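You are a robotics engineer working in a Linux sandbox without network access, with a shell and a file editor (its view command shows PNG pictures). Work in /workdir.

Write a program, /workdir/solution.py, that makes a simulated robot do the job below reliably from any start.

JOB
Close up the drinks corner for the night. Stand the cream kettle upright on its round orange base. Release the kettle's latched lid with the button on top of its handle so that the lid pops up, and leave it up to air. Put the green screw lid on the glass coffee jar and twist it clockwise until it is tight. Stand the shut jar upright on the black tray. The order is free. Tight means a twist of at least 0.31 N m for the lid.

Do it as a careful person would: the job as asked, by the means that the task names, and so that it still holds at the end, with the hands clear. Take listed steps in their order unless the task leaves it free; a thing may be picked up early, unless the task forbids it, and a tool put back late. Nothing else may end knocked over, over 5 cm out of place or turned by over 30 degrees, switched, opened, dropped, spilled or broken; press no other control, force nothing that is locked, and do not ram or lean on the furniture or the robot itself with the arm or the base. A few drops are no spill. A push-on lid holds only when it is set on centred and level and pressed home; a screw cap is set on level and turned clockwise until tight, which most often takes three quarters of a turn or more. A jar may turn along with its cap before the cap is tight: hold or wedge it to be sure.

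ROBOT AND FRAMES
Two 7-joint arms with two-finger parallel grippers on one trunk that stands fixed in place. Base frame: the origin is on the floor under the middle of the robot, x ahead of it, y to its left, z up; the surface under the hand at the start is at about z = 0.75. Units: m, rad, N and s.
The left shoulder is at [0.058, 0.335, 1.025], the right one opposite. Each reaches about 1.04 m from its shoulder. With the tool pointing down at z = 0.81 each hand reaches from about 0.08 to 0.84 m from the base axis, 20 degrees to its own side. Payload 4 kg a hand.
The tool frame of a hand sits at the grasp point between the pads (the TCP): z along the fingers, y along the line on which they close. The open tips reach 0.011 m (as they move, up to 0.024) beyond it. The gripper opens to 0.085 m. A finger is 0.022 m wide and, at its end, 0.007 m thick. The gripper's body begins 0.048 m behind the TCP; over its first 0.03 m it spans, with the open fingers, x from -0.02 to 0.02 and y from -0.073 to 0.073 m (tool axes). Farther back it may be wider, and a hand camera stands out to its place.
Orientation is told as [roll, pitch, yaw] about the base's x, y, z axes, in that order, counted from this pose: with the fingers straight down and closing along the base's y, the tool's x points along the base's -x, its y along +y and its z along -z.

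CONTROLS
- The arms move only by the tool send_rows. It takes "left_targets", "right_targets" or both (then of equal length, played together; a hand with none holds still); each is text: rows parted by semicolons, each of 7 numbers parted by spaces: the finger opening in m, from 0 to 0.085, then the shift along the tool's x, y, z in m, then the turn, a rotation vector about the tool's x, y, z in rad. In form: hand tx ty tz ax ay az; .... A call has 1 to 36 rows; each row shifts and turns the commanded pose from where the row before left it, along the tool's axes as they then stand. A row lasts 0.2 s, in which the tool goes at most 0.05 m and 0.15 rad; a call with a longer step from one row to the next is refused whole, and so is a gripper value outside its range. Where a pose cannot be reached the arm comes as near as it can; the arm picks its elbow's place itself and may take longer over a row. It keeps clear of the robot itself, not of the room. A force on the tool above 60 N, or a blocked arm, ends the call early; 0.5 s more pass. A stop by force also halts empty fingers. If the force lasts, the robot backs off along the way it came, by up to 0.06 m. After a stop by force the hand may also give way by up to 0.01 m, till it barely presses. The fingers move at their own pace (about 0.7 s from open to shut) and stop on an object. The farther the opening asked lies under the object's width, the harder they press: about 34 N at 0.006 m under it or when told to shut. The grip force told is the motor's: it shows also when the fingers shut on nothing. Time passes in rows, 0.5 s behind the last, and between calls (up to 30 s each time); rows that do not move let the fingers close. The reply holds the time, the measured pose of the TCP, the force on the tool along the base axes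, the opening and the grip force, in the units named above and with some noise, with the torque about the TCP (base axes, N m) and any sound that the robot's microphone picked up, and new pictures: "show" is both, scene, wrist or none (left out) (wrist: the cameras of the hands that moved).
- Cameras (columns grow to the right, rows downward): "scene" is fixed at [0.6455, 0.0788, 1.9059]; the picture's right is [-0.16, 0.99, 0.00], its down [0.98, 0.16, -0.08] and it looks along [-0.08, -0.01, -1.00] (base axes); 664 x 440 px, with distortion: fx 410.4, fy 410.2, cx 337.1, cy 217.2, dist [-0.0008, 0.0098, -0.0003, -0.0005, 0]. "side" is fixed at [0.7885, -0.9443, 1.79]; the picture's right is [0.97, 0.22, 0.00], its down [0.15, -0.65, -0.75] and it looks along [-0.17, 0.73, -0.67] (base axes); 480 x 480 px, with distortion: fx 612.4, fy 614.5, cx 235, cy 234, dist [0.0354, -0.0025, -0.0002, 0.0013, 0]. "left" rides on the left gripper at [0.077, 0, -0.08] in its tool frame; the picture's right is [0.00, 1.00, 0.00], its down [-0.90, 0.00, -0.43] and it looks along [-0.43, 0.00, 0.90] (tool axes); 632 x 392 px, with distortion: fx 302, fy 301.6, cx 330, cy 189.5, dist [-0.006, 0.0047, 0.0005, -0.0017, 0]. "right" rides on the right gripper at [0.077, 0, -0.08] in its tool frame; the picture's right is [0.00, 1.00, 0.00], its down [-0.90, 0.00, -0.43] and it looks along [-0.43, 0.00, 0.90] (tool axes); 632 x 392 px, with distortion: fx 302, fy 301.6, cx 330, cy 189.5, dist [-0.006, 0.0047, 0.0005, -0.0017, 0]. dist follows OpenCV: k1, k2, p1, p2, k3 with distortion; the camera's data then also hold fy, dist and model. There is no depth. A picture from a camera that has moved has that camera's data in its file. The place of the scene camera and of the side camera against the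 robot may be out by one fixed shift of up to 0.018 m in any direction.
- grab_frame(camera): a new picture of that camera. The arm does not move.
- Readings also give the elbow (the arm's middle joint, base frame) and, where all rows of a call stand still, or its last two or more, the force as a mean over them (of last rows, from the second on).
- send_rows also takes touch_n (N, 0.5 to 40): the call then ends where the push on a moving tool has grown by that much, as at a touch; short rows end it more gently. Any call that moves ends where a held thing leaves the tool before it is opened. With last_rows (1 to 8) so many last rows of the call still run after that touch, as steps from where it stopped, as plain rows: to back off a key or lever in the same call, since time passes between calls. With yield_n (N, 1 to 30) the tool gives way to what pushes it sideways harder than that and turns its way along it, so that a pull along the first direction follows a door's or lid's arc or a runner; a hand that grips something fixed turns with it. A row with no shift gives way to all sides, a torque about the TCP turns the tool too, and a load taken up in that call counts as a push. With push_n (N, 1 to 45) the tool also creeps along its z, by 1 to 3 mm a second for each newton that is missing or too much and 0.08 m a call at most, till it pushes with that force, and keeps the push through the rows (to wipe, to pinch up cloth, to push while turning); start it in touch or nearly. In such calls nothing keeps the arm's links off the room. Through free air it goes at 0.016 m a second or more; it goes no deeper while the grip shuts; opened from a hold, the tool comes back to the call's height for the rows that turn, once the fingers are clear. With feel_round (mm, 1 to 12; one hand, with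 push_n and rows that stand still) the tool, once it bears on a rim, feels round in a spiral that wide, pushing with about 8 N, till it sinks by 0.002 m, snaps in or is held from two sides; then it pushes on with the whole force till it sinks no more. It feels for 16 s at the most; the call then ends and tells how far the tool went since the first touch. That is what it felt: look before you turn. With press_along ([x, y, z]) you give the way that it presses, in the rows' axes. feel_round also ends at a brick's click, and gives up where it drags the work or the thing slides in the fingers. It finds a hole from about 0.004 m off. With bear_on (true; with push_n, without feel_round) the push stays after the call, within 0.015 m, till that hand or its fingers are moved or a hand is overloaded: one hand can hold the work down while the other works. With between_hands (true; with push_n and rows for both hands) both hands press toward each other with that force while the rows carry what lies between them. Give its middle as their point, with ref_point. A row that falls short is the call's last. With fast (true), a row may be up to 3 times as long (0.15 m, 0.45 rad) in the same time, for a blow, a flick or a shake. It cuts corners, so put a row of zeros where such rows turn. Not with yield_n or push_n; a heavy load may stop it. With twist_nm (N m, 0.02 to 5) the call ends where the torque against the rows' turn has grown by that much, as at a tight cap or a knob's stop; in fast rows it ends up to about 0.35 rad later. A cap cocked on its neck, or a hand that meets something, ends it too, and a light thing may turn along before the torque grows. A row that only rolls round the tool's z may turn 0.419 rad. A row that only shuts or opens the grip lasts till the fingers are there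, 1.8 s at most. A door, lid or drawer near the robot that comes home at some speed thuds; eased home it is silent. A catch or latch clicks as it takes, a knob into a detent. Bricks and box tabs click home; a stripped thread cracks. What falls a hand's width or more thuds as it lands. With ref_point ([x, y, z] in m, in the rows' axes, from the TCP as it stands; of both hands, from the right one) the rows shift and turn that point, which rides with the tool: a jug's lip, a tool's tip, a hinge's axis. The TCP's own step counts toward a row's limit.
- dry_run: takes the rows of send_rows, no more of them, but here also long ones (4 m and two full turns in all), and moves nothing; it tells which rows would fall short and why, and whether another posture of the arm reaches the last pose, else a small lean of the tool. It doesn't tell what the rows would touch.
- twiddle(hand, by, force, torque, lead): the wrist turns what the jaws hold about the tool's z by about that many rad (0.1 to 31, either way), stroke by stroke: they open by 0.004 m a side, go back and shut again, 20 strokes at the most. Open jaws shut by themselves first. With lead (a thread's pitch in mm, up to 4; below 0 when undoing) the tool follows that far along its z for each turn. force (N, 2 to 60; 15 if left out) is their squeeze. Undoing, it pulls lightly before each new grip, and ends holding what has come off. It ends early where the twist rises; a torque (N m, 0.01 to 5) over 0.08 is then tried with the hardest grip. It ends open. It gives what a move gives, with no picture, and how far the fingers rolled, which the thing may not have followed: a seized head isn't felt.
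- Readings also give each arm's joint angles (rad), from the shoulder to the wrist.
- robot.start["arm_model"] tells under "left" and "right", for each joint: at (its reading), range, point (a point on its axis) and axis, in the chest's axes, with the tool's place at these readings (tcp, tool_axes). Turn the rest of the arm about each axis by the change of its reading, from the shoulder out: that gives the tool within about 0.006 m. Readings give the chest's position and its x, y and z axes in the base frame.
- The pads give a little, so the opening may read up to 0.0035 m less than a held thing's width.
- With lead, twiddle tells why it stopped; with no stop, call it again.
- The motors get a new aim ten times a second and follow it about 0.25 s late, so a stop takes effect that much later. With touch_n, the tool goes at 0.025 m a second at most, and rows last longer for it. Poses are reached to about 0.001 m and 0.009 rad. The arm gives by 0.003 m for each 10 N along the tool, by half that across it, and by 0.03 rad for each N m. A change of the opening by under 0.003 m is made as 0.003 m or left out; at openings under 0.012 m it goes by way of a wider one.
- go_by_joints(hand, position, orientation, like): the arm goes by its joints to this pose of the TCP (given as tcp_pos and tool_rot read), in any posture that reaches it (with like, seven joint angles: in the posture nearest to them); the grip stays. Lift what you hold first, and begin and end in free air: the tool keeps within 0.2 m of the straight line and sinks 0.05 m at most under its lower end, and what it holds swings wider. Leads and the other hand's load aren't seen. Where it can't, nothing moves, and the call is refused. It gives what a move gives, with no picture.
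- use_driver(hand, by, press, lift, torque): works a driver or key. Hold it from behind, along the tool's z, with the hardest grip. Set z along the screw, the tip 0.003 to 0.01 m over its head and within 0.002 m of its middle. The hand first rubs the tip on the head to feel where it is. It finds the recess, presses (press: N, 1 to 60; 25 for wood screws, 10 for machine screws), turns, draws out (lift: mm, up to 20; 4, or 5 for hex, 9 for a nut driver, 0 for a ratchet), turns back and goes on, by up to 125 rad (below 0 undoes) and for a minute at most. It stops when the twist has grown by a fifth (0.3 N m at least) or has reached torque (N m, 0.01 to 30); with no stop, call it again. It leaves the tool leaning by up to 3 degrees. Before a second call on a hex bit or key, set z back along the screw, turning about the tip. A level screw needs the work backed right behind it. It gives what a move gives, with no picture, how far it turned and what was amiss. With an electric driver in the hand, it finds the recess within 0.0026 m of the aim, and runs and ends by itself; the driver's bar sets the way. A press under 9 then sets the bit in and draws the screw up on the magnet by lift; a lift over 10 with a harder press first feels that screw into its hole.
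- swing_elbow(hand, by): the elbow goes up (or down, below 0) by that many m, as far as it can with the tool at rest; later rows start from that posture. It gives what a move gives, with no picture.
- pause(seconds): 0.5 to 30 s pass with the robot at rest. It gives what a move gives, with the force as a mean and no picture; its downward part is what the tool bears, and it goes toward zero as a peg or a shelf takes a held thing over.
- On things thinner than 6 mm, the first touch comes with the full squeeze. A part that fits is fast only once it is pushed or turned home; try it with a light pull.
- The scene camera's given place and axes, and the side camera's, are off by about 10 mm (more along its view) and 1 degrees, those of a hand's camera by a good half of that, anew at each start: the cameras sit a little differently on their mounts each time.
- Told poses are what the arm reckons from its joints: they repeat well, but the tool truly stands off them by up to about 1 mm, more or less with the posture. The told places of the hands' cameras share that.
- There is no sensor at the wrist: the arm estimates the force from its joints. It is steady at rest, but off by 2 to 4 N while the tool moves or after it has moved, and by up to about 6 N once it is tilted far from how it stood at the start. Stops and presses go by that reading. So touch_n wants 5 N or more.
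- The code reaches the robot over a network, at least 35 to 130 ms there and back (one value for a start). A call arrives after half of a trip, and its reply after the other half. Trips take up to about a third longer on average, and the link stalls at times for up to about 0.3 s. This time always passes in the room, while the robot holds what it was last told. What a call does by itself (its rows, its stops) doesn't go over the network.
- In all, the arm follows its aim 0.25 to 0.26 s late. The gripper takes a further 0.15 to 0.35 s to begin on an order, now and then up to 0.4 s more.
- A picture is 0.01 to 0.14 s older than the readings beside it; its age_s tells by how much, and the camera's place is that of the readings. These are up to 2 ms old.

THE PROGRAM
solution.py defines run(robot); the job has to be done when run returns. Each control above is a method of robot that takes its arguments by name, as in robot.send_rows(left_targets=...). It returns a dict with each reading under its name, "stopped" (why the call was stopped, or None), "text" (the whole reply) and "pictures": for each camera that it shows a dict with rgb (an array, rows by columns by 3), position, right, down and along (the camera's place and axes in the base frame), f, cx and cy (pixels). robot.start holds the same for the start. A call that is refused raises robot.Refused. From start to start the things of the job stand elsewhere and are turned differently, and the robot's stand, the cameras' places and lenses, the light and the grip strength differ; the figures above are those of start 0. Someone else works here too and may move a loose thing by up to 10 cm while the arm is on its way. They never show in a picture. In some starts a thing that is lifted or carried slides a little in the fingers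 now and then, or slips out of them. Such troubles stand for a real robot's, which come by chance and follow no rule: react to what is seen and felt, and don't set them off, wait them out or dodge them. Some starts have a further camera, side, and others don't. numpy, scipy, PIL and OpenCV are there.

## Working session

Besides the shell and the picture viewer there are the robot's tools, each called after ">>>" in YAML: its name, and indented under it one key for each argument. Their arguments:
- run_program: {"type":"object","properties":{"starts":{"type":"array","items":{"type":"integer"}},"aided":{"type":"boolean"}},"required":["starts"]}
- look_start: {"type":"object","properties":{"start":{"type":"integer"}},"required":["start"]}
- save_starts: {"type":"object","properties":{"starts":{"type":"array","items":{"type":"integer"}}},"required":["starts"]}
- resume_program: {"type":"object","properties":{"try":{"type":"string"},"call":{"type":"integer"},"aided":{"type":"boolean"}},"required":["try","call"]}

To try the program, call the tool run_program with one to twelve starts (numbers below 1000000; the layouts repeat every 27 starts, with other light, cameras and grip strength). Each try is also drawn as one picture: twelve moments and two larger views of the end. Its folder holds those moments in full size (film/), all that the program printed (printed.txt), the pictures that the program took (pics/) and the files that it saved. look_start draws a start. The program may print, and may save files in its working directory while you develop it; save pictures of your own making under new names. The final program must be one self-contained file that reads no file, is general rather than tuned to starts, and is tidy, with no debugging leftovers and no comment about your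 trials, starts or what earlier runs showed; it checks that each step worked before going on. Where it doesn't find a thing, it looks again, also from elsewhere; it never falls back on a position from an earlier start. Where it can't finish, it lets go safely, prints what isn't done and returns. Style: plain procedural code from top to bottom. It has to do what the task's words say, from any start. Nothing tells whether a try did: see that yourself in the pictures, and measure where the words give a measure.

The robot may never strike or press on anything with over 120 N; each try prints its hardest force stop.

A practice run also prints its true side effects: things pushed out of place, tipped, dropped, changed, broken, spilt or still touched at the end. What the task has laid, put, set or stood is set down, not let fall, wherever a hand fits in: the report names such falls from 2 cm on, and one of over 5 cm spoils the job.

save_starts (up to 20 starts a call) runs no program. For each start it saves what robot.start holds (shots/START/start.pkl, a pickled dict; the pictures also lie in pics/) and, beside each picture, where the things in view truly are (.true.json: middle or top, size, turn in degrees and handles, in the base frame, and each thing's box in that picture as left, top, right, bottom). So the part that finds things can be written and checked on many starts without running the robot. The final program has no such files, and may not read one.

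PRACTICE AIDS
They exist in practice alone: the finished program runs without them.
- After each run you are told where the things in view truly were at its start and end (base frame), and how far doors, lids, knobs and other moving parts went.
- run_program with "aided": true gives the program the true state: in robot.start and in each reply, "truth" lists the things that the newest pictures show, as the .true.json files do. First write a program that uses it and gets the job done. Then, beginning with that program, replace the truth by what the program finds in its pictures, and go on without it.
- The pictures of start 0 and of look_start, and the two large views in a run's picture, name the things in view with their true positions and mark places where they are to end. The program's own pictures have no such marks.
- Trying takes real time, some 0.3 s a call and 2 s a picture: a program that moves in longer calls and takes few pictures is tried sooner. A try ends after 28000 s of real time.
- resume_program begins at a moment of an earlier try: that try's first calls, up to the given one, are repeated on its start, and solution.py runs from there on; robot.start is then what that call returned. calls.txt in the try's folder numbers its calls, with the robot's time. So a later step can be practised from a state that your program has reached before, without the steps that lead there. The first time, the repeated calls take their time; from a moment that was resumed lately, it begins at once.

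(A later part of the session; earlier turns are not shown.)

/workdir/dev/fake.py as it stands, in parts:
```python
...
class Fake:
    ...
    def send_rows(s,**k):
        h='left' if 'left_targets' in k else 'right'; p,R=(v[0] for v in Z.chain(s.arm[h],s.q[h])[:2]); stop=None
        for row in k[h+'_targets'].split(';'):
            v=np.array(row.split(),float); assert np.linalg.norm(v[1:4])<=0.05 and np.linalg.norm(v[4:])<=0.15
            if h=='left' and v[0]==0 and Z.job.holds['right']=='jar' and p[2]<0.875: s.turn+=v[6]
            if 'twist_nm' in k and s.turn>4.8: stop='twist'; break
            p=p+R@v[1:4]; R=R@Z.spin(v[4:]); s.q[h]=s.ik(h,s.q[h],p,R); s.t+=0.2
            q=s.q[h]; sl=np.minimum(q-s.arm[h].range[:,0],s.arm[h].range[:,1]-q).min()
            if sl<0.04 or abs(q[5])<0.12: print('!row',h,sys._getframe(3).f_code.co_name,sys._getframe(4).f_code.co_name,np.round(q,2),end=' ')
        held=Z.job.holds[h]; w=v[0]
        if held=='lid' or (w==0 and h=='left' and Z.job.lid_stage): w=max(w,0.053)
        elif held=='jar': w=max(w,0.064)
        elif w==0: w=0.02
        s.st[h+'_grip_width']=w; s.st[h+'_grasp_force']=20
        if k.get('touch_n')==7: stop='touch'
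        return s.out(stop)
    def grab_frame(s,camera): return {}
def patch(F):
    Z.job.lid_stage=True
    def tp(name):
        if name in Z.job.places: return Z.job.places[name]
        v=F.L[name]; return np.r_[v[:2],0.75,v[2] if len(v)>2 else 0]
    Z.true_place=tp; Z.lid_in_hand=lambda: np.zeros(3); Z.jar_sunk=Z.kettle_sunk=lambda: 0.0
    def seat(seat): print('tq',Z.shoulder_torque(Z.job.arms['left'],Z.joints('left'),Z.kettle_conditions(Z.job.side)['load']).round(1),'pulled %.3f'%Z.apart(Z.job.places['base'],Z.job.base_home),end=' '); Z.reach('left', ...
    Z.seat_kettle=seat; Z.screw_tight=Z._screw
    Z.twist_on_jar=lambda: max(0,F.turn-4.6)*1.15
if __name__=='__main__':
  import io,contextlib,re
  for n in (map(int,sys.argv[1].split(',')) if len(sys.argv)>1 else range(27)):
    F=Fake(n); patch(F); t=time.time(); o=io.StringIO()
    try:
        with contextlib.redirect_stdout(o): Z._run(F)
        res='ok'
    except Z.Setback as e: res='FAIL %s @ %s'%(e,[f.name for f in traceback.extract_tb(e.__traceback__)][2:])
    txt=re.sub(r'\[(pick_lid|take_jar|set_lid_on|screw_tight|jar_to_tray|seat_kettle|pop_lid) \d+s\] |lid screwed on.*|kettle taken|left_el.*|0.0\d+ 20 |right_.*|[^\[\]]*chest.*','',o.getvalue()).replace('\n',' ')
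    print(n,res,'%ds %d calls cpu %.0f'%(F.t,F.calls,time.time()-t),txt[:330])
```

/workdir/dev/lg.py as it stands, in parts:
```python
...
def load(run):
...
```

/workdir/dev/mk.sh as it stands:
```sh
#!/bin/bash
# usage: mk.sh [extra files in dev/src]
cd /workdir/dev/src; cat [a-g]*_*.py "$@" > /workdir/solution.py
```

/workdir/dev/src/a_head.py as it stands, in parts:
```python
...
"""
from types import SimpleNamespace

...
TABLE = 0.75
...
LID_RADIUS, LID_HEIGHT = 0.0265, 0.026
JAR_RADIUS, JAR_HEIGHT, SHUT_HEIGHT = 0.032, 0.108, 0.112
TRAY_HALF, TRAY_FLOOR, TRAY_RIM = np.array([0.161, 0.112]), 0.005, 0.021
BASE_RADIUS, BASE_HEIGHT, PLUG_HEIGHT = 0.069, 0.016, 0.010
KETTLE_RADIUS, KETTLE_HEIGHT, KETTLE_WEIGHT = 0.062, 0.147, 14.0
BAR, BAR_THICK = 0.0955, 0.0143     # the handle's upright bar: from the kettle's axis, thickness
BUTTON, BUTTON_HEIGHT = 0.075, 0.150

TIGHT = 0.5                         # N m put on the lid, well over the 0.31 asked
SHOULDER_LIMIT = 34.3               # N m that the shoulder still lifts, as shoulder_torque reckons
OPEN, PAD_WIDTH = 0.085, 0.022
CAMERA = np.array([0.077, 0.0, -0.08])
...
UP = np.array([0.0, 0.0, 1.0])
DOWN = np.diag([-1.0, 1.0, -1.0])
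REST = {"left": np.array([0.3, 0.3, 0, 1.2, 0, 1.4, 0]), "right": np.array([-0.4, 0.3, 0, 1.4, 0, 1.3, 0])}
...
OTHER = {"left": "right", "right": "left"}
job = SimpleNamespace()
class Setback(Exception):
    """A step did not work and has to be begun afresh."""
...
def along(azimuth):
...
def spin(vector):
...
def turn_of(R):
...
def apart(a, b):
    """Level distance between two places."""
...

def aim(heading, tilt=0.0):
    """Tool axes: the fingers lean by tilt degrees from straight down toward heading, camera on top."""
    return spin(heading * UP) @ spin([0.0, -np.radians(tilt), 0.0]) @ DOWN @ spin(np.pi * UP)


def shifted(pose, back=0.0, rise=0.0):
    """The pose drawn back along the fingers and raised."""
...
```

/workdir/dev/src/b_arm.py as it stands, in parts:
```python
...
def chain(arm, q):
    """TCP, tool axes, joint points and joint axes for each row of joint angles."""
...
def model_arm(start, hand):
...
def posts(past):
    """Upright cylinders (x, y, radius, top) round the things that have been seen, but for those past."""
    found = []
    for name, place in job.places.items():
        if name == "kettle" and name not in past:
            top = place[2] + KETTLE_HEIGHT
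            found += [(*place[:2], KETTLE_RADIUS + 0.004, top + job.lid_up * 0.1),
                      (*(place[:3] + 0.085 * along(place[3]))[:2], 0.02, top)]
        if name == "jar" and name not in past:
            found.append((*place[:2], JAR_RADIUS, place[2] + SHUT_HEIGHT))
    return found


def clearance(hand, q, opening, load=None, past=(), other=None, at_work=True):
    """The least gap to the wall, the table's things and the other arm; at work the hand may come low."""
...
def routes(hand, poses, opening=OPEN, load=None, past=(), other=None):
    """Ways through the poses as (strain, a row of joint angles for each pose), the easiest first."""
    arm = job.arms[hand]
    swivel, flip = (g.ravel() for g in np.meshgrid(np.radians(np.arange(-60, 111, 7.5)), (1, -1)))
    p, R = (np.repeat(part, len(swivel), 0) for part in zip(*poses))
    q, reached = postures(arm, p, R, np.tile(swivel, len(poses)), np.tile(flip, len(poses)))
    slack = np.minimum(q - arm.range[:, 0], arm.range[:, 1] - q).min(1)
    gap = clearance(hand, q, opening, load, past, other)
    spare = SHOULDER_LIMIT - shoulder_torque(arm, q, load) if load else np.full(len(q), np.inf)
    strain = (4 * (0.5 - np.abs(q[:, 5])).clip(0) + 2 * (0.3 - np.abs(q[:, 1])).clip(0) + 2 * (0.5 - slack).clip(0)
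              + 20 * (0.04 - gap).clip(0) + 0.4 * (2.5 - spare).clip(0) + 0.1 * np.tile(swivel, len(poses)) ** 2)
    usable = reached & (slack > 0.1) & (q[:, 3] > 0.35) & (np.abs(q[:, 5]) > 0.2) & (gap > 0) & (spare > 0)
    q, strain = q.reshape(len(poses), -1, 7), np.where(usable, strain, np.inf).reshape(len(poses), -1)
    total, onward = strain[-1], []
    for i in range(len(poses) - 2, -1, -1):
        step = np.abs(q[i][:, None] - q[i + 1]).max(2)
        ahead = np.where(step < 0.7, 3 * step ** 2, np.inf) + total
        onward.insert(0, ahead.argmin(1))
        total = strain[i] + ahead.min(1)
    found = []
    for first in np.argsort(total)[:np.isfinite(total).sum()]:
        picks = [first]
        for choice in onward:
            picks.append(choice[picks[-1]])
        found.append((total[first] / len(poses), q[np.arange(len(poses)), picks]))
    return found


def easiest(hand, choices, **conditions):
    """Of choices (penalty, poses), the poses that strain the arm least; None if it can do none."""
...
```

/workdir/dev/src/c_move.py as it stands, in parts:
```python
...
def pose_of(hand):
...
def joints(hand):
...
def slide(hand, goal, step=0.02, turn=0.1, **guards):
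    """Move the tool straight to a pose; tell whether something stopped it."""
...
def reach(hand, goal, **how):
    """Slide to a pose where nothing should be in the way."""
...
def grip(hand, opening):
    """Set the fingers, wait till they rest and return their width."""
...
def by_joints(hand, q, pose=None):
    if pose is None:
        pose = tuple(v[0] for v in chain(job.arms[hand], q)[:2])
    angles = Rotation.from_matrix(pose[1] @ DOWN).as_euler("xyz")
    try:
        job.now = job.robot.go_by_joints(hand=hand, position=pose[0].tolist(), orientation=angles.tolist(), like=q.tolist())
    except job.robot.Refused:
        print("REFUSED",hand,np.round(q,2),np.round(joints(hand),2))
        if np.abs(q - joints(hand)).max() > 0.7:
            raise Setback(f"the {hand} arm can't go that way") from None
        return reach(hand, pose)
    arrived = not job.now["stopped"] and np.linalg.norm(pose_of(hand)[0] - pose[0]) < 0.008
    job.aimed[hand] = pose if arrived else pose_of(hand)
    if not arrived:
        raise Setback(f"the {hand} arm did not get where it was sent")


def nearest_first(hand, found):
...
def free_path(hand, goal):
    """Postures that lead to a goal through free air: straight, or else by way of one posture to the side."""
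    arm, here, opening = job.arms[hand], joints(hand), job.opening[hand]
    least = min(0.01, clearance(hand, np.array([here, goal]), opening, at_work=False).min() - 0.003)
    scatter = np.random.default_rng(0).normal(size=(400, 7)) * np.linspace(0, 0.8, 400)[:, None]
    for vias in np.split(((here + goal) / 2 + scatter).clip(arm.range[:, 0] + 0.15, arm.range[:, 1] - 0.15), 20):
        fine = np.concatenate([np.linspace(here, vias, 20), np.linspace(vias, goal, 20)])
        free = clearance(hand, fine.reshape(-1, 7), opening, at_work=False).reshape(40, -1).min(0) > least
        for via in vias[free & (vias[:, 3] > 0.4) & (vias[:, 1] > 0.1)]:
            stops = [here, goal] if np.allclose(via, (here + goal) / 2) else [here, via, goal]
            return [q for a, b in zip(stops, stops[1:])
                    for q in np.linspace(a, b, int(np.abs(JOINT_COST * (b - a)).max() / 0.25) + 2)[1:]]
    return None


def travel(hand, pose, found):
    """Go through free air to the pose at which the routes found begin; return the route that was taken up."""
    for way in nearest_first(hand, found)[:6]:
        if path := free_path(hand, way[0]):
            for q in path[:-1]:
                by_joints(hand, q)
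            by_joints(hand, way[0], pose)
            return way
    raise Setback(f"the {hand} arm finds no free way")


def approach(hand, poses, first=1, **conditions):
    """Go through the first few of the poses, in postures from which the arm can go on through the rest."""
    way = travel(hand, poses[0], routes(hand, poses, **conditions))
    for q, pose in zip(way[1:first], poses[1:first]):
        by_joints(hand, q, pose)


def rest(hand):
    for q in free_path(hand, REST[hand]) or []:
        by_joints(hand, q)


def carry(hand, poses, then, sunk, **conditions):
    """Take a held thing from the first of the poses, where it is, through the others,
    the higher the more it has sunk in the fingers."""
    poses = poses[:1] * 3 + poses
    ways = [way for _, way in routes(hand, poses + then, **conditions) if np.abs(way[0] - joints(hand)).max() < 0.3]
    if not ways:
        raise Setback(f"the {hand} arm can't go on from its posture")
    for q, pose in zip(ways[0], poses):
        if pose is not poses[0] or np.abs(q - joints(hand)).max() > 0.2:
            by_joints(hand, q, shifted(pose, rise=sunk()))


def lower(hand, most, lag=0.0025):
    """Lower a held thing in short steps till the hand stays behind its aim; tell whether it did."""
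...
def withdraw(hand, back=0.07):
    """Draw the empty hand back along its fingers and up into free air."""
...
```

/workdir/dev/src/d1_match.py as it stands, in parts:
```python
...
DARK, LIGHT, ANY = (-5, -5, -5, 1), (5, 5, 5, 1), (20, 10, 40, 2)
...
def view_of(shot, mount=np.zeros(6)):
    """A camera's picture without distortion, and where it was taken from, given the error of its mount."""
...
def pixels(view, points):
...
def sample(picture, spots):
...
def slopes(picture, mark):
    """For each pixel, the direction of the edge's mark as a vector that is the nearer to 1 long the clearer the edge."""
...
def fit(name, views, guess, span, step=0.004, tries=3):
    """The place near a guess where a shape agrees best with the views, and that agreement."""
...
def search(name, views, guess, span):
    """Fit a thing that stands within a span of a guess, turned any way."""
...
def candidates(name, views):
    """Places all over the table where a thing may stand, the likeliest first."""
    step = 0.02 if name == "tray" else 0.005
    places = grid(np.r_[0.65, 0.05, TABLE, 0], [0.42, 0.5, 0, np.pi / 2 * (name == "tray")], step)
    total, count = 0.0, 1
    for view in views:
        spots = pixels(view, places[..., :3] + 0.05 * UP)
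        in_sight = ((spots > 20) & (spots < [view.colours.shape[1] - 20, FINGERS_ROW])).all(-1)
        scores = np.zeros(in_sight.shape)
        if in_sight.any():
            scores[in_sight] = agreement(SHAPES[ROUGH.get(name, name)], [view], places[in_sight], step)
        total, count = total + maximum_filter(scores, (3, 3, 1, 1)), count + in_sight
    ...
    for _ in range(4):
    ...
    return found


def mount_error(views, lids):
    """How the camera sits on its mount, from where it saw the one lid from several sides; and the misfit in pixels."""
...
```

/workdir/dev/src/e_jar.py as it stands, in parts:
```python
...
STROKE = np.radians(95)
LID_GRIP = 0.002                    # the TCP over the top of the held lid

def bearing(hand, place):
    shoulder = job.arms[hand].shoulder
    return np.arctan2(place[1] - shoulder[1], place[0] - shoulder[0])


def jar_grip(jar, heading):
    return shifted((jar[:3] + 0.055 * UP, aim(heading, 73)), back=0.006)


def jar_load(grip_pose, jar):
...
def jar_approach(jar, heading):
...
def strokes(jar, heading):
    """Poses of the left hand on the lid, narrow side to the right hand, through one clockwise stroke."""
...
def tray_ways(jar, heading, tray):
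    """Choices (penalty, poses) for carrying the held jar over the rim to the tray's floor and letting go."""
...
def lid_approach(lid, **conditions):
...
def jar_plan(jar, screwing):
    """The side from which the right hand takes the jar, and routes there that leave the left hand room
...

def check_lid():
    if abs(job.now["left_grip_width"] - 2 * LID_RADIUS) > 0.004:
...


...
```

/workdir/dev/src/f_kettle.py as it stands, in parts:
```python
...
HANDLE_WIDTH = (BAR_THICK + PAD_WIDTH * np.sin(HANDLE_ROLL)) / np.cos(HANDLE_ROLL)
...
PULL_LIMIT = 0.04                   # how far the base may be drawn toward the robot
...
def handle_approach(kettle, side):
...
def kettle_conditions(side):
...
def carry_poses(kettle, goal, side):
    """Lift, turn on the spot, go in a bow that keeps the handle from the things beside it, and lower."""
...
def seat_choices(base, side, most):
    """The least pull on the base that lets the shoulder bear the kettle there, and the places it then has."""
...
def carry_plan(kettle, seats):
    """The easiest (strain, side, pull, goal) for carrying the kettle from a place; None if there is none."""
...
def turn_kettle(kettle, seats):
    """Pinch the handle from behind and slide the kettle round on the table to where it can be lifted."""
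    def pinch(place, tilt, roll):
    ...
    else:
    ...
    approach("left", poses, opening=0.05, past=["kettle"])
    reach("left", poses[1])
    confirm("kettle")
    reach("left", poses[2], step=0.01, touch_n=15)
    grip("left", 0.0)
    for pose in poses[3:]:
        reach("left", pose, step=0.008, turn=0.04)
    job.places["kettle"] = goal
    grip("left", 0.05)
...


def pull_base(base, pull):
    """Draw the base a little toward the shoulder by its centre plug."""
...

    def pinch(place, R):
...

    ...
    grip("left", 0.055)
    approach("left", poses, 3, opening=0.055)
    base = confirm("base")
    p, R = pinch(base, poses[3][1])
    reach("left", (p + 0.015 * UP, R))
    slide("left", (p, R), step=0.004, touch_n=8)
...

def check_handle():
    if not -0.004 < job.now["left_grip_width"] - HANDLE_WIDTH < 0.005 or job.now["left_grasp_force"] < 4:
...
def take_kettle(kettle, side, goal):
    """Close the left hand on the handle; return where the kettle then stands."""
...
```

```bash
cd /workdir; cat > dev/src/d2_look.py <<'E'
# ---------------------------------------------------------------- looking

# Height of the spot to look at, distance, and angle of the line of sight from the fingers.
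VIEWS = {"lid": (LID_HEIGHT, 0.26, 0.28), "jar": (JAR_HEIGHT, 0.26, 0.19), "tray": (0.0, 0.5, 0.28),
         "base": (BASE_HEIGHT, 0.3, 0.28), "kettle": (KETTLE_HEIGHT, 0.27, 0.28)}
# Spots and headings from which the views together cover the table within reach.
SURVEY = [(0.40, 0.15, 0.0), (0.50, -0.08, -1.3), (0.52, 0.22, -1.3), (0.55, 0.08, -0.3), (0.68, 0.18, 0.0), (0.88, 0.28, 0.0)]
CLEAR = 0.38                        # the agreement at which a thing counts as seen


def picture(hand="left"):
    return view_of(job.robot.grab_frame(camera=hand)["pictures"][hand], job.mount * (hand == "left"))


def shape_of(name):
    return "shut jar" if name == "jar" and job.capped else name


def view_pose(spot, heading, tilt, distance, angle=0.28):
    """The pose from which the hand's camera sees a spot clear of the fingers."""
    R = aim(heading, tilt)
    return spot - R @ (CAMERA + distance * np.array([-np.sin(angle), 0, np.cos(angle)])), R


def go_to_look(pose):
    try:
        travel("left", pose, [route for route in routes("left", [pose], job.opening["left"]) if route[0] < 1.0])
    except Setback:
        return False
    return True


def look_at(spot, heading, distance, angle=0.28):
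    """Bring the left camera over a spot, as nearly straight above it as the arm manages; tell whether it got there."""
    return any(go_to_look(view_pose(spot, heading + off, np.degrees(angle) + lean, distance, angle))
               for lean in (0, 12, 24, 36) for off in (0.0, 0.5, -0.5))


def survey():
    """Views of the whole table, each time from somewhat other places."""
    job.surveys += 1
    shifts = job.random.normal(size=(len(SURVEY), 3)) * [0.04, 0.04, 0.3] * (job.surveys > 1)
    return [picture() for x, y, heading in SURVEY + shifts if look_at(np.array([x, y, TABLE]), heading, 0.5)]


def guesses(name):
    """Where to look for a thing, and from how far round: where it was, and then wherever a new survey suggests."""
    yield job.places[name], 0.0
    yield job.places[name], 0.9
    for place in candidates(shape_of(name), survey()):
        yield place, 0.0


def locate(name, heading=None):
    """Find a thing and measure its place from straight above."""
    shape, (height, distance, angle) = shape_of(name), VIEWS[name]
    for guess, off in guesses(name):
        for _ in range(3):
            if not look_at(guess[:3] + height * UP, off + (bearing("left", guess) / 2 if heading is None else heading), distance, angle):
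                break
            views = [picture()]
            place, score = search(shape, views, guess, 0.12)
            if score < CLEAR and (near := search(shape, views, guess, 0.024))[1] >= CLEAR:
                place, score = near
            if score >= CLEAR:
                job.places[name] = place
            if apart(place, guess) < 0.025 and score >= CLEAR:
                return place
            if apart(place, guess) < 0.025 or score < CLEAR / 2:
                break
            guess = place
    raise Setback(f"the {name} is nowhere to be seen")


def confirm(name):
    """Make sure, from where the hand is, that a thing still stands where it was measured."""
    known = job.places[name]
    place, score = fit(shape_of(name), [picture()], known, [0.025, 0.025, 0, 0.25 * (name == "kettle")])
    if score < CLEAR / 2 or apart(place, known) > 0.01 or abs(place[3] - known[3]) > 0.13:
        raise Setback(f"the {name} is no longer where it was")


def calibrate():
    """Look at the lid from all round to learn how the left camera sits on its mount."""
    for _ in range(3):
        job.mount = np.zeros(6)
        lid, views, lids = locate("lid"), [], []
        for heading, tilt, distance, angle in ((-70, 16, 0.27, 0.28), (-30, 8, 0.18, 0.4), (0, 10, 0.38, 0.1), (20, 40, 0.3, 0.28),
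                                               (70, 8, 0.18, 0.4), (90, 11, 0.3, 0.19), (110, 16, 0.27, 0.28)):
            if go_to_look(view_pose(lid[:3] + LID_HEIGHT * UP, np.radians(heading), tilt, distance, angle)):
                view = picture()
                place, score = search("lid", [view], lid, 0.024)
                if score >= CLEAR:
                    views.append(view)
                    lids.append(place)
        if len(views) >= 4:
            job.mount, misfit = mount_error(views, lids)
            if misfit < 3:
                return
    job.mount = np.zeros(6)


def take_stock():
    """Find all five things; one that is not found here is looked for again when its turn comes."""
    views = survey()
    for name in VIEWS:
        job.places[name], _ = search(name, views, candidates(name, views)[0], 0.016)
    locate("jar")
    calibrate()


# ---------------------------------------------------------------- things in the hand

def hold(hand, name):
    """Note how a thing sits in the fingers that have just closed on it."""
    job.holds[hand] = SimpleNamespace(name=name, place=job.places[name], pose=pose_of(hand), trail=[], look=None, slid=np.zeros(3))


def borne(hand):
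    """The place of the held thing, had it not slid in the fingers."""
    held, (p, R) = job.holds[hand], pose_of(hand)
    turn = R @ held.pose[1].T
    return np.r_[p + turn @ (held.place[:3] - held.pose[0]), held.place[3] + turn_of(turn)[2]]


def lost(hand):
    name = job.holds[hand].name
    job.places[name], job.holds[hand] = np.r_[borne(hand)[:2], TABLE, borne(hand)[3]], None
    return Setback(f"the {name} is not between the fingers")


def check_grip(hand):
    least, most = WIDTHS[job.holds[hand].name]
    if not least < job.now[hand + "_grip_width"] < most:
        raise lost(hand)


def follow_lid(hand):
    """Measure the slide of the lid, or of the jar under it, against the first picture of it in this grip."""
    held, R, expected = job.holds[hand], pose_of(hand)[1], borne(hand)
    place, score = fit(shape_of(held.name), [picture(hand)], expected, [0.015, 0.015, 0.027, 0], 0.003)
    seen = R.T @ (place - expected)[:3]
    if score >= CLEAR / 2:
        held.look = seen if held.look is None else held.look
        held.slid = R @ (seen - held.look)


def follow_handle(hand):
    """Measure the kettle's slide from how the top of its handle has shifted since the picture before."""
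    held, kettle, view = job.holds[hand], borne(hand), picture(hand)
    across = along(kettle[3] + np.pi / 2)
    face = kettle[:3] + held.slid + 0.011 * across * np.sign(across @ (view.position - kettle[:3]))
    radius, height = np.meshgrid(np.arange(40, 110, 0.5) / 1000, np.arange(160, 112, -0.5) / 1000)
    points = face + radius[..., None] * along(kettle[3]) + height[..., None] * UP
    patch = slopes(np.nan_to_num(sample(view.colours, pixels(view, points))), ANY)
    row = 10
    if held.look is not None:
        match = cv2.matchTemplate(patch, held.look, cv2.TM_CCOEFF_NORMED)
        if match.max() < 0.25:
            raise lost(hand)
        row = match.max(1).argmax()
    held.slid, held.look = held.slid - 0.0005 * (row - 10) * UP, patch[row:row + 44, 8:-8]


def sunk(hand):
    """Check that the hand still has its thing, and return how far that has sunk in the fingers."""
    check_grip(hand)
    (follow_handle if job.holds[hand].name == "kettle" else follow_lid)(hand)
    return -job.holds[hand].slid[2]


E
python3 - <<'E'
def sub(f,*pairs):
    s=open('dev/src/'+f).read()
    for a,b in pairs:
        assert a in s,(f,a); s=s.replace(a,b)
    open('dev/src/'+f,'w').write(s)
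sub('a_head.py',("TIGHT = 0.5 ","TIGHT = 0.65"),
 ("BUTTON, BUTTON_HEIGHT = 0.075, 0.150\n","BUTTON, BUTTON_HEIGHT = 0.075, 0.150\nWIDTHS = {\"lid\": (0.047, 0.058), \"jar\": (0.055, 0.072), \"kettle\": (0.028, 0.042)}     # of the fingers on it\n"),
 ('''def aim(heading''','''def bearing(hand, place):
    shoulder = job.arms[hand].shoulder
    return np.arctan2(place[1] - shoulder[1], place[0] - shoulder[0])


def aim(heading'''))
sub('b_arm.py',('''round the things that have been seen, but for those past."""
    found = []''','''round the robot's mast and the things seen, but for those past."""
    found = [(-0.1, 0.0, 0.13, 2.0)]'''),
 ('''    usable = reached & (slack > 0.1) & (q[:, 3] > 0.35) & (np.abs(q[:, 5]) > 0.2) & (gap > 0) & (spare > 0)''',
  '''    bent = (q[:, 3] > 0.35) & (np.abs(q[:, 5]) > (0.35 if load and load.weight > 5 else 0.2))
    usable = reached & bent & (slack > 0.1) & (gap > 0) & (spare > 0)'''))
sub('c_move.py',('''        print("REFUSED",hand,np.round(q,2),np.round(joints(hand),2))
        if np.abs(q - joints(hand)).max() > 0.7:
            raise Setback(f"the {hand} arm can't go that way") from None
''','''        if np.abs(q - joints(hand)).max() > 0.7:
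            raise
'''),
('''    angles = Rotation.from_matrix(pose[1] @ DOWN).as_euler("xyz")
''','''    if job.holds[hand]:
        job.holds[hand].trail.append((joints(hand), job.aimed[hand]))
    angles = Rotation.from_matrix(pose[1] @ DOWN).as_euler("xyz")
'''),
("np.random.default_rng(0).normal","job.random.normal"),
('''            for q in path[:-1]:
                by_joints(hand, q)
            by_joints(hand, way[0], pose)
            return way
''','''            with suppress(job.robot.Refused):
                for q in path[:-1]:
                    by_joints(hand, q)
                by_joints(hand, way[0], pose)
                return way
'''),
('''def approach(hand, poses, first=1, **conditions):
    """Go through the first few of the poses, in postures from which the arm can go on through the rest."""
    way = travel(hand, poses[0], routes(hand, poses, **conditions))
    for q, pose in zip(way[1:first], poses[1:first]):
        by_joints(hand, q, pose)


def rest(hand):
    for q in free_path(hand, REST[hand]) or []:
        by_joints(hand, q)


def carry(hand, poses, then, sunk, **conditions):''','''def approach(hand, poses, **conditions):
    """Go to the first of the poses, in a posture from which the arm can go on through the rest; return that route."""
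    return travel(hand, poses[0], routes(hand, poses, **conditions))


def go_on(hand, way, poses):
    for q, pose in zip(way, poses):
        by_joints(hand, q, pose)


def rest(hand):
    travel(hand, None, [(0.0, [REST[hand]])] * 3)


def carry(hand, poses, then, **conditions):'''),
("shifted(pose, rise=sunk())","shifted(pose, rise=sunk(hand))"))
sub('a_head.py',("from types import","from contextlib import suppress\nfrom types import"))
E
cat > /tmp/e_tail.py <<'E'
def take_jar(screwing):
    """Close the right hand round the jar, watched by the left camera; return the hand's heading."""
    if screwing and not job.capped:
        locate("lid")
    jar = locate("jar")
    heading, found = jar_plan(jar, screwing)
    poses = jar_approach(jar, heading)
    if screwing and not job.capped and not lid_approach(job.places["lid"], other=nearest_first("right", found)[0][3]):
        pick_lid()
    rest("left")
    grip("right", OPEN)
    way = travel("right", poses[0], found)
    go_on("right", way[1:3], poses[1:3])
    if apart(locate("jar", heading), jar) > 0.015:
        raise Setback("the jar is no longer where it was")
    reach("right", jar_grip(job.places["jar"], heading), step=0.01, touch_n=15)
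    grip("right", 0.0)
    hold("right", "jar")
    check_grip("right")
    return heading


def pick_lid():
    poses = lid_approach(locate("lid"))
    if poses is None:
        raise Setback("the lid lies out of reach")
    grip("left", 0.075)
    approach("left", poses, opening=0.075)
    reach("left", poses[2])
    confirm("lid")
    reach("left", poses[3], step=0.01, touch_n=15)
    grip("left", 0.0)
    hold("left", "lid")
    sunk("left")
    reach("left", poses[0])
    check_grip("left")


def set_lid_on(start):
    """Lower the lid over the jar's neck; where it lands on the rim, feel round till it drops on."""
    def is_on():
        return pose_of("left")[0][2] - sunk("left") < start[0][2] + 0.009

    for offset in [np.zeros(3)] + [0.005 * along(a) for a in np.arange(5) * 0.8 * np.pi]:
        sunk("left")
        slid = job.holds["left"].slid
        on = start[0] + offset - slid * (np.abs(slid) > 0.002), start[1]
        reach("left", shifted(on, rise=0.033))
        slide("left", shifted(on, rise=-0.012), step=0.004, touch_n=7)
        if not is_on():
            send("left", np.zeros((3, 6)), push_n=8, feel_round=5)
            job.aimed["left"] = pose_of("left")
        if is_on():
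            job.holds["left"], job.capped, job.turned = None, True, 0.0
            return
        reach("left", shifted(job.aimed["left"], rise=0.011))
    raise Setback("the lid did not go over the neck")


def twist_on_lid():
    """The clockwise torque on the lid: the mean of what the turning hand and the holding hand feel."""
    return (job.now["left_moment"][2] - job.now["right_moment"][2]) / 2


def screw_tight(heading):
    """Turn stroke by stroke, the last of the way in short steps that never turn back; return the twist reached."""
    axis = np.r_[job.aimed["left"][0][:2], job.places["jar"][2] + SHUT_HEIGHT + LID_GRIP]
    end = aim(heading - STROKE / 2)
    for _ in range(12):
        idle, twists = twist_on_lid(), []
        slide("left", (job.aimed["left"][0], end), turn=0.06, push_n=6, twist_nm=0.25)
        while True:
            twists.append(twist_on_lid() - idle)
            left_over = turn_of(job.aimed["left"][1] @ end.T)[2]
            if twists[-1] >= TIGHT or (len(twists) >= 6 and min(twists[-6:]) > 0.35):
                return max(twists)
            if left_over < (0.04 if twists[-1] < 0.2 else -0.35):
                break
            reach("left", (job.aimed["left"][0], spin(-0.045 * UP) @ job.aimed["left"][1]), turn=0.023)
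        check_grip("right")
        grip("left", 0.064)
        reach("left", (axis, aim(heading + STROKE / 2)), turn=0.14)
        if not WIDTHS["lid"][0] < grip("left", 0.0) < WIDTHS["lid"][1]:
            raise Setback("the fingers did not close on the lid")
    raise Setback("the lid turns without getting tight")


def close_jar():
    heading = take_jar(screwing=True)
    if job.capped:
        grip("left", 0.07)
    elif not job.holds["left"]:
        pick_lid()
    poses = strokes(job.places["jar"], heading)
    approach("left", [shifted(poses[0], rise=0.06), shifted(poses[0], rise=0.03), *poses], opening=0.065, past=["jar"])
    if job.capped:
        reach("left", poses[0], step=0.01, touch_n=15)
        grip("left", 0.0)
    else:
        set_lid_on(poses[0])
    twist = screw_tight(heading)
    grip("left", 0.075)
    withdraw("left", 0.09)
    print(f"The lid is screwed on with {twist:.2f} N m.")


def jar_to_tray():
    if not job.holds["right"]:
        take_jar(screwing=False)
    jar, grip_pose = job.places["jar"], job.aimed["right"]
    heading = np.arctan2(grip_pose[1][1, 2], grip_pose[1][0, 2])
    tray = locate("tray")
    rest("left")
    conditions = dict(opening=2 * JAR_RADIUS, load=jar_load(grip_pose, jar), past=["jar"])
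    poses = easiest("right", tray_ways(jar, heading, tray), **conditions)
    if poses is None:
        raise Setback("the right arm finds no way to the tray")
    sunk("right")
    reach("right", poses[0], step=0.01)
    carry("right", poses[:-2], poses[-2:], **conditions)
    touched = slide("right", shifted(poses[-2], rise=sunk("right") - 0.015), step=0.004, touch_n=7)
    if not touched or borne("right")[2] - sunk("right") > TABLE + TRAY_FLOOR + 0.008:
        raise Setback("the jar did not come down on the tray's floor")
    job.places["jar"], job.holds["right"] = np.r_[borne("right")[:2], TABLE + TRAY_FLOOR, 0], None
    grip("right", OPEN)
    withdraw("right", 0.06)
    rest("right")
    jar, tray = locate("jar"), locate("tray")
    if (np.abs((jar - tray)[:3] @ spin(tray[3] * UP))[:2] > TRAY_HALF - JAR_RADIUS).any():
        raise Setback("the jar stands beside the tray")
    print("The jar stands on the tray.")


E
python3 - <<'E'
s=open('/workdir/dev/src/e_jar.py').read()
s=s[:s.index('def check_lid')]+open('/tmp/e_tail.py').read()
a=s.index('def bearing'); s=s[:a]+s[s.index('def jar_grip'):]
open('/workdir/dev/src/e_jar.py','w').write(s)
def sub(f,*pairs):
    s=open('/workdir/dev/src/'+f).read()
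    for a,b in pairs:
        assert a in s,(f,a); s=s.replace(a,b)
    open('/workdir/dev/src/'+f,'w').write(s)
sub('f_kettle.py',('''    reach("left", poses[1])
    confirm("kettle")
    reach("left", poses[2], step=0.01, touch_n=15)
    grip("left", 0.0)
''','''    confirm("kettle")
    reach("left", poses[1])
    reach("left", poses[2], step=0.01, touch_n=15)
    if grip("left", 0.0) < 0.012:
        raise Setback("the fingers missed the handle")
'''),
('''    approach("left", poses, 3, opening=0.055)
    base = confirm("base")
    p, R = pinch(base, poses[3][1])
''','''    go_on("left", approach("left", poses, opening=0.055)[1:3], poses[1:3])
    confirm("base")
    p, R = poses[3]
'''))
s=open('/workdir/dev/src/f_kettle.py').read()
s=s[:s.index('def check_handle')]+'''def take_kettle(kettle, side, onward):
    """Close the left hand on the handle and lift the kettle to the first of the onward poses."""
    poses = handle_approach(kettle, side)
    grip("left", OPEN)
    way = approach("left", poses + onward, **kettle_conditions(side))
    confirm("kettle")
    go_on("left", way[1:3], poses[1:3])
    grip("left", HANDLE_WIDTH + 0.009)
    reach("left", shifted(poses[3], 0.045), step=0.01)
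    reach("left", poses[3], step=0.005, touch_n=12)
    grip("left", HANDLE_WIDTH - 0.0025)
    hold("left", "kettle")
    sunk("left")
    idle = job.now["left_wrist_force"][2]
    reach("left", onward[0], step=0.005)
    if idle - job.now["left_wrist_force"][2] < KETTLE_WEIGHT / 3:
        raise Setback("the kettle did not come up with the hand")


def seat_kettle(seat):
    """Lower the kettle over the base's plug; where it lands on the plug, try round about."""
    offsets = [np.zeros(3)] + [r * along(a + r * 50) for r, n in ((0.006, 6), (0.011, 10)) for a in np.arange(n) * 2 * np.pi / n]
    for offset in offsets:
        reach("left", shifted((seat[0] + offset, seat[1]), rise=sunk("left") + PLUG_HEIGHT + 0.005), step=0.005)
        if not lower("left", 0.036):
            break
        height = pose_of("left")[0][2] - sunk("left") - seat[0][2]
        if abs(height) < 0.005:
            lower("left", 0.006, lag=0.005)
            return
        if height < 0:
            break
        reach("left", shifted(job.aimed["left"], rise=0.011), step=0.005)
    raise Setback("the kettle did not sink onto its base")


def kettle_to_base():
    for _ in range(5):
        kettle = locate("kettle")
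        base = job.places["base"] if kettle[2] > TABLE else locate("base")
        job.base_home = base if job.base_home is None else job.base_home
        job.arms["left"].room = max(job.arms["left"].room, base[1] + BASE_RADIUS + 0.005)
        seats = {side: seat_choices(base, side, PULL_LIMIT - apart(base, job.base_home)) for side in (1, -1)}
        plan = carry_plan(kettle, seats)
        if plan is None:
            turn_kettle(kettle, seats)
        elif plan[2] > 0:
            pull_base(base, min(plan[2] + 0.005, PULL_LIMIT - apart(base, job.base_home)))
        else:
            break
    else:
        raise Setback("the arm can't carry the kettle as far as its base")
    _, side, _, goal = plan
    poses = carry_poses(kettle, goal, side)
    take_kettle(kettle, side, poses)
    carry("left", poses[:-1], poses[-1:], **kettle_conditions(side))
    seat_kettle(poses[-1])
    job.holds["left"], job.places["kettle"] = None, goal
    grip("left", HANDLE_WIDTH + 0.009)
    withdraw("left")
    if apart(locate("kettle"), base) > 0.012:
        raise Setback("the kettle stands askew on its base")
    print("The kettle stands on its base.")


def lid_is_up(kettle):
    """Whether the camera, over the kettle, sees the dark inside within its rim."""
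    view = picture()
    rings = np.array([[radius * along(a) for a in np.arange(0, 6.2, 0.2)] for radius in (0.025, 0.035, 0.0485)])
    brightness = sample(view.colours, pixels(view, kettle[:3] + 0.144 * UP + rings)).mean(2)
    return np.median(brightness[:2] - brightness[2]) < -0.3


def pop_lid():
    kettle = locate("kettle")

    def on_button(R):
        return kettle[:3] + BUTTON * along(kettle[3]) + BUTTON_HEIGHT * UP - R @ [-PAD_WIDTH / 2, 0, 0.0245], R

    choices = []
    for side in (1, -1):
        for off in (0.0, 0.35):
            for tilt in (35, 45, 55, 65):
                pose = on_button(aim(kettle[3] + side * (np.pi / 2 + off), tilt))
                choices.append((0.02 * abs(tilt - 45) + off, [shifted(pose, 0.05, 0.04), shifted(pose, rise=0.015), pose]))
    poses = easiest("left", choices, opening=0.0, past=["kettle"])
    if poses is None:
        raise Setback("the lid's button is out of reach")
    grip("left", 0.0)
    approach("left", poses, opening=0.0, past=["kettle"])
    confirm("kettle")
    reach("left", shifted(poses[2], rise=0.008), step=0.015)
    slide("left", shifted(poses[2], rise=-0.01), step=0.002, touch_n=8)
    away = poses[2][0] + 0.03 * UP + 0.02 * along(kettle[3]), poses[2][1]
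    slide("left", away, step=0.01)
    slide("left", shifted(away, 0.1, 0.03))
    job.lid_up = True
    job.lid_up = lid_is_up(locate("kettle"))
    if not job.lid_up:
        raise Setback("the kettle's lid stayed down")
    print("The kettle's lid is up.")


'''
open('/workdir/dev/src/f_kettle.py','w').write(s)
E
cat > dev/src/g_run.py <<'E'
# ---------------------------------------------------------------- the job

def set_up(robot):
    job.robot, job.now, job.random = robot, robot.start, np.random.default_rng(0)
    job.arms = {hand: model_arm(robot.start, hand) for hand in OTHER}
    job.aimed = {hand: pose_of(hand) for hand in OTHER}
    job.opening, job.holds = dict.fromkeys(OTHER, OPEN), dict.fromkeys(OTHER)
    job.places, job.mount, job.surveys = {}, np.zeros(6), 0
    job.capped, job.lid_up, job.base_home = False, False, None


def put_back(hand):
    """Take the held thing back the way it came, and set it down."""
    held = job.holds[hand]
    rise = max(0.0, sunk(hand))
    if held.trail:
        slide(hand, shifted(job.aimed[hand], rise=max(0.0, held.trail[-1][1][0][2] + rise - job.aimed[hand][0][2])), step=0.01)
        for q, pose in held.trail[::-1]:
            by_joints(hand, q, shifted(pose, rise=rise))
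    if job.aimed[hand][0][2] > held.pose[0][2] + 0.005:
        reach(hand, shifted(held.pose, rise=sunk(hand) + 0.012), step=0.01)
        lower(hand, 0.04)


def let_go(hand):
    if job.holds[hand]:
        with suppress(Setback, job.robot.Refused):
            put_back(hand)
    job.holds[hand] = None
    grip(hand, min(OPEN, job.now[hand + "_grip_width"] + (0.02 if hand == "right" else 0.012)))
    if job.aimed[hand][0][2] < TABLE + 0.19:
        withdraw(hand)


def clear_hands():
    """Set down what the hands hold and bring them into free air."""
    if job.holds["left"] and job.holds["left"].name == "lid":
        slide("left", shifted(job.aimed["left"], rise=max(0.0, TABLE + 0.2 - job.aimed["left"][0][2])))
    else:
        let_go("left")
    let_go("right")
    with suppress(Setback):
        rest("right")
    if job.holds["left"]:
        let_go("left")


def attempt(step):
    """Do a step, afresh after each setback; tell whether it got done."""
    for _ in range(5):
        try:
            step()
            return True
        except (Setback, job.robot.Refused) as trouble:
            print(f"Setback: {trouble}.")
            clear_hands()
    return False


def run(robot):
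    set_up(robot)
    attempt(lambda: rest("right"))
    attempt(take_stock)
    shut = attempt(close_jar)
    done = {"screwing the lid tight on the jar": shut,
            "standing the shut jar on the tray": shut and attempt(jar_to_tray),
            "standing the kettle on its base": attempt(kettle_to_base),
            "popping the kettle's lid": attempt(pop_lid)}
    attempt(lambda: rest("left"))
    for what, is_done in done.items():
        if not is_done:
            print(f"Not done: {what}.")
E
cat > dev/src/z_log.py <<'E'

# ---- practice: logging only
import pickle,sys,traceback
LOG=[]; TRUTH={}
def note(*a): print(*a,end=' ')
def mm(v): return str(np.round(np.array(v)*1000).astype(int).tolist()).replace(' ','')
class Tap:
    def __init__(s,r): s.r=r
    def __getattr__(s,n): return getattr(s.r,n)
    def grab_frame(s,camera):
        r=s.r.grab_frame(camera=camera)
        for t in r.get('truth',[]): TRUTH[t['name']]=t
        f=sys._getframe(2); f=f.f_back if f.f_code.co_name=='<listcomp>' else f
        pic=dict(r['pictures'][camera]); pic['rgb']=cv2.imencode('.png',pic['rgb'])[1]
        LOG.append(dict(tag=(f.f_code.co_name+' '+f.f_locals.get('name','')).strip(),cam=camera,pic=pic,truth=r.get('truth',[]),mount=job.mount,places=dict(job.places),now={k:v for k,v in job.now.items() if k not in ('pictures','truth','arm_model')}))
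        return r
    def go_by_joints(s,**k):
        try: return s.r.go_by_joints(**k)
        except s.r.Refused as e: note('REF',k['hand'][0],np.round(k['like'],1)); raise
_Setback=Setback
def wrapped(name,after):
    f=globals()[name]
    def g(*a,**k):
        r=f(*a,**k); after(r,*a); return r
    globals()[name]=g
wrapped('mount_error',lambda r,v,l: note('cal%d/%.1f'%(len(v),r[1])))
wrapped('survey',lambda r: note('sv%d'%len(r)))
wrapped('twist_on_lid',lambda r: TW.append('%.2f'%r)); TW=[]
wrapped('screw_tight',lambda r,h: note('tw',len(TW),','.join(TW[-4:])))
LAST={}
def _sunk(r,hand):
    h=job.holds[hand]
    if np.abs(h.slid-LAST.get(id(h),0)).max()>0.003: note('slid',h.name,mm(h.slid)); LAST[id(h)]=h.slid
wrapped('sunk',_sunk)
for _n in ('turn_kettle','pull_base','put_back'): wrapped(_n,lambda r,*a,n=_n: note(n))
wrapped('lower',lambda r,h,most: note('low%d'%round(1000*(borne(h)[2]+job.holds[h].slid[2]-TABLE))) if most>0.01 and job.holds[h] else None)
_send=send
def send(hand,rows,**g):
    t=job.now['clock']; r=_send(hand,rows,**g)
    if 'feel_round' in g: note('feel%d'%(job.now['clock']-t))
    return r
_locate=locate
def locate(name,heading=None):
    g=job.places[name]; n=len(LOG); p=_locate(name,heading)
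    if apart(p,g)>0.015 or len(LOG)-n>1: note('MOVED',name,mm((p-g)[:2]),len(LOG)-n,'t%d'%job.now['clock'])
    return p
_clear=clear_hands
def clear_hands():
    print('  at t%d pic%d'%(job.now['clock'],len(LOG)),[f.name for f in traceback.extract_tb(sys.exc_info()[2])][1:],job.now.get('stopped')); job.robot.grab_frame(camera='scene'); _clear()
_run=run
def run(robot):
    try: _run(Tap(robot))
    finally: pickle.dump(LOG,open('log.pkl','wb'))
E
dev/mk.sh z_log.py; python3 - <<'E'
import sys,pickle; sys.path.insert(0,'/workdir'); import numpy as np, solution as Z
s=pickle.load(open('/workdir/shots/5/start.pkl','rb'))
class R: start=s
Z.set_up(R)
for q in ([1.86,0.9,2.39,2.13,-0.72,1.61,0.91],[1.89,0.99,2.33,2.05,-0.73,1.65,0.27],[1.31,0.71,1.61,1.78,-0.48,1.41,0.56]): print(Z.clearance('left',np.array(q),0.08),Z.chain(Z.job.arms['left'],np.array(q))[2][0,3])
E
grep -h REFUSED runs/023*/printed.txt | cut -c1-200 | head -20
```

```text
[-0.052] [-0.01899616  0.00685     1.28301154]
[-0.052] [-0.03581581 -0.01143933  1.25187394]
[0.06974132] [0.1436165  0.06344046 1.33979926]
REFUSED left [ 1.85  0.8   1.72  2.07 -0.82  1.33 -2.65] [ 1.39  0.59  1.33  2.01 -0.6   1.16 -2.01]
REFUSED right [ 1.63  0.94 -0.16  1.82 -2.09 -1.58  0.28] [ 1.03  0.67  0.09  1.76 -1.33 -1.02  0.4 ]
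REFUSED left [ 1.86  0.9   2.39  2.13 -0.72  1.61  0.91] [ 1.37  0.76  1.5   1.88 -0.37  1.52 -0.28]
REFUSED left [ 1.89  0.99  2.33  2.05 -0.73  1.65  0.27] [ 1.37  0.76  1.5   1.88 -0.37  1.52 -0.28]
```

```bash
cd /workdir; python3 - <<'E'
s=open('dev/fake.py').read()
s=s[:s.index('def patch(F)')]
s=s.replace("held=Z.job.holds[h]; w=v[0]","held=Z.job.holds[h] and Z.job.holds[h].name; w=v[0]").replace("Z.job.holds['right']=='jar'","Z.job.holds['right']").replace("(w==0 and h=='left' and Z.job.lid_stage)","(w==0 and h=='left' and p[2]<0.87 and Z.job.lid_stage)").replace("elif held=='jar': w=max","elif h=='right': w=max")
s=s.replace("        if k.get('touch_n')==7","        s.st['left_wrist_force']=[0,0,-14*(held=='kettle')]\n        if k.get('touch_n')==7").replace("            p=p+R@v[1:4]","            if k.get('touch_n')==7 and h=='right' and Z.borne(h)[2]+p[2]-Z.pose_of(h)[0][2]<0.757: break\n            p=p+R@v[1:4]")
s+='''def patch(F):
    Z.job.lid_stage=True
    def stock():
        print('sv',len(Z.survey()),end=' ')
        for n in Z.VIEWS: v=F.L[n]; Z.job.places[n]=np.r_[v[:2],0.75,v[2] if len(v)>2 else 0]
        Z.locate('jar')
    Z.take_stock=stock; Z.picture=lambda hand='left': None; Z.search=lambda n,v,g,s: (g,1.0); Z.confirm=lambda n: None
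    Z.mount_error=lambda v,l: (print('cal',len(v),end=' '),(np.zeros(6),0))[1]; Z.sunk=lambda h: 0.0; Z.lid_is_up=lambda k: True
    def seat(seat): print('pulled %.3f'%Z.apart(Z.job.places['base'],Z.job.base_home),end=' '); Z.reach('left',seat)
    Z.seat_kettle=seat; Z.twist_on_lid=lambda: max(0,F.turn-4.6)*5
    def attempt(step):
        try: step()
        except Z.Setback as e: print('FAIL %s @ %s'%(e,[f.name for f in traceback.extract_tb(e.__traceback__)][1:]),end=' '); raise
        return True
    Z.attempt=attempt
for n in ('turn_kettle','pull_base'):
    def g(*a,f=getattr(Z,n),n=n): print(n,end=' '); return f(*a)
    setattr(Z,n,g)
if __name__=='__main__':
  import io,contextlib,re
  for n in (map(int,sys.argv[1].split(',')) if len(sys.argv)>1 else range(27)):
    F=Fake(n); patch(F); t=time.time(); o=io.StringIO()
    with contextlib.suppress(Z.Setback), contextlib.redirect_stdout(o): Z.run(F)
    print(n,'%ds %d calls cpu %.0f'%(F.t,F.calls,time.time()-t),re.sub(r'The .*\\n','',o.getvalue()).replace('\\n',' ')[:300],flush=True)
'''
open('dev/fake.py','w').write(s)
def sub(f,*pairs):
    s=open('/workdir/dev/src/'+f).read()
    for a,b in pairs:
        assert a in s,(f,a); s=s.replace(a,b)
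    open('/workdir/dev/src/'+f,'w').write(s)
sub('d2_look.py',('''    views = survey()
    for name''','''    views = survey()
    if not views:
        raise Setback("the camera can't be brought over the table")
    for name'''),('''    locate("jar")
    calibrate()
''',''),('''    for _ in range(3):
        job.mount = np.zeros(6)''','''    locate("jar")
    for _ in range(3):
        job.mount = np.zeros(6)'''))
sub('d1_match.py',("total, count = 0.0, 1","total, count = np.zeros(places.shape[:-1]), 1"))
sub('g_run.py',('''    attempt(take_stock)
''','''    if not attempt(take_stock):
        print("Not done: the whole job.")
        return
    attempt(calibrate)
'''))
E
dev/mk.sh; (OMP_NUM_THREADS=1 python3 dev/fake.py 0,1,2,3,4,5,6,7,8,9,10,11,12,13 > tmp/f1.txt 2>&1 &  OMP_NUM_THREADS=1 python3 dev/fake.py 14,15,16,17,18,19,20,21,22,23,24,25,26 > tmp/f2.txt 2>&1; wait); cat tmp/f1.txt tmp/f2.txt
```

```text
0 260s 128 calls cpu 4 sv 6 cal 7 pulled 0.000 
1 248s 124 calls cpu 4 sv 6 cal 7 pulled 0.000 
2 255s 129 calls cpu 4 sv 6 cal 6 pull_base pulled 0.025 
3 296s 147 calls cpu 4 sv 6 cal 7 turn_kettle pulled 0.000 
4 293s 150 calls cpu 3 sv 6 cal 7 turn_kettle pulled 0.000 
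5 312s 159 calls cpu 4 sv 6 cal 7 turn_kettle pulled 0.000 
6 274s 143 calls cpu 4 sv 6 cal 6 turn_kettle pulled 0.000 
7 270s 137 calls cpu 4 sv 6 cal 7 pulled 0.000 
8 278s 150 calls cpu 4 sv 6 cal 7 turn_kettle pulled 0.000 
9 285s 149 calls cpu 4 sv 6 cal 7 turn_kettle pulled 0.000 
10 239s 114 calls cpu 3 sv 6 cal 7 pulled 0.000 
11 316s 152 calls cpu 3 sv 6 cal 6 turn_kettle pulled 0.000 
12 237s 121 calls cpu 3 sv 6 cal 7 pulled 0.000 
13 289s 132 calls cpu 4 sv 6 cal 6 pulled 0.000 
14 225s 119 calls cpu 4 sv 6 cal 6 pulled 0.000 
15 251s 128 calls cpu 4 sv 6 cal 7 pulled 0.000 
16 257s 129 calls cpu 3 sv 6 cal 7 pulled 0.000 
17 321s 158 calls cpu 5 sv 6 cal 7 turn_kettle pulled 0.000 
18 282s 149 calls cpu 4 sv 6 cal 7 turn_kettle pulled 0.000 
19 243s 122 calls cpu 5 sv 6 cal 7 pulled 0.000 
20 286s 140 calls cpu 4 sv 6 cal 7 turn_kettle pulled 0.000 
21 269s 140 calls cpu 4 sv 6 cal 6 pulled 0.000 
22 260s 130 calls cpu 3 sv 6 cal 6 pulled 0.000 
23 271s 138 calls cpu 5 sv 6 cal 7 turn_kettle pulled 0.000 
24 291s 156 calls cpu 4 sv 6 cal 7 turn_kettle pull_base pulled 0.035 
25 224s 115 calls cpu 2 sv 6 cal 7 pulled 0.000 
26 296s 144 calls cpu 4 sv 6 cal 7 turn_kettle pulled 0.000 
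```

```bash
cd /workdir; dev/mk.sh z_log.py
```

```text
(no output)
```

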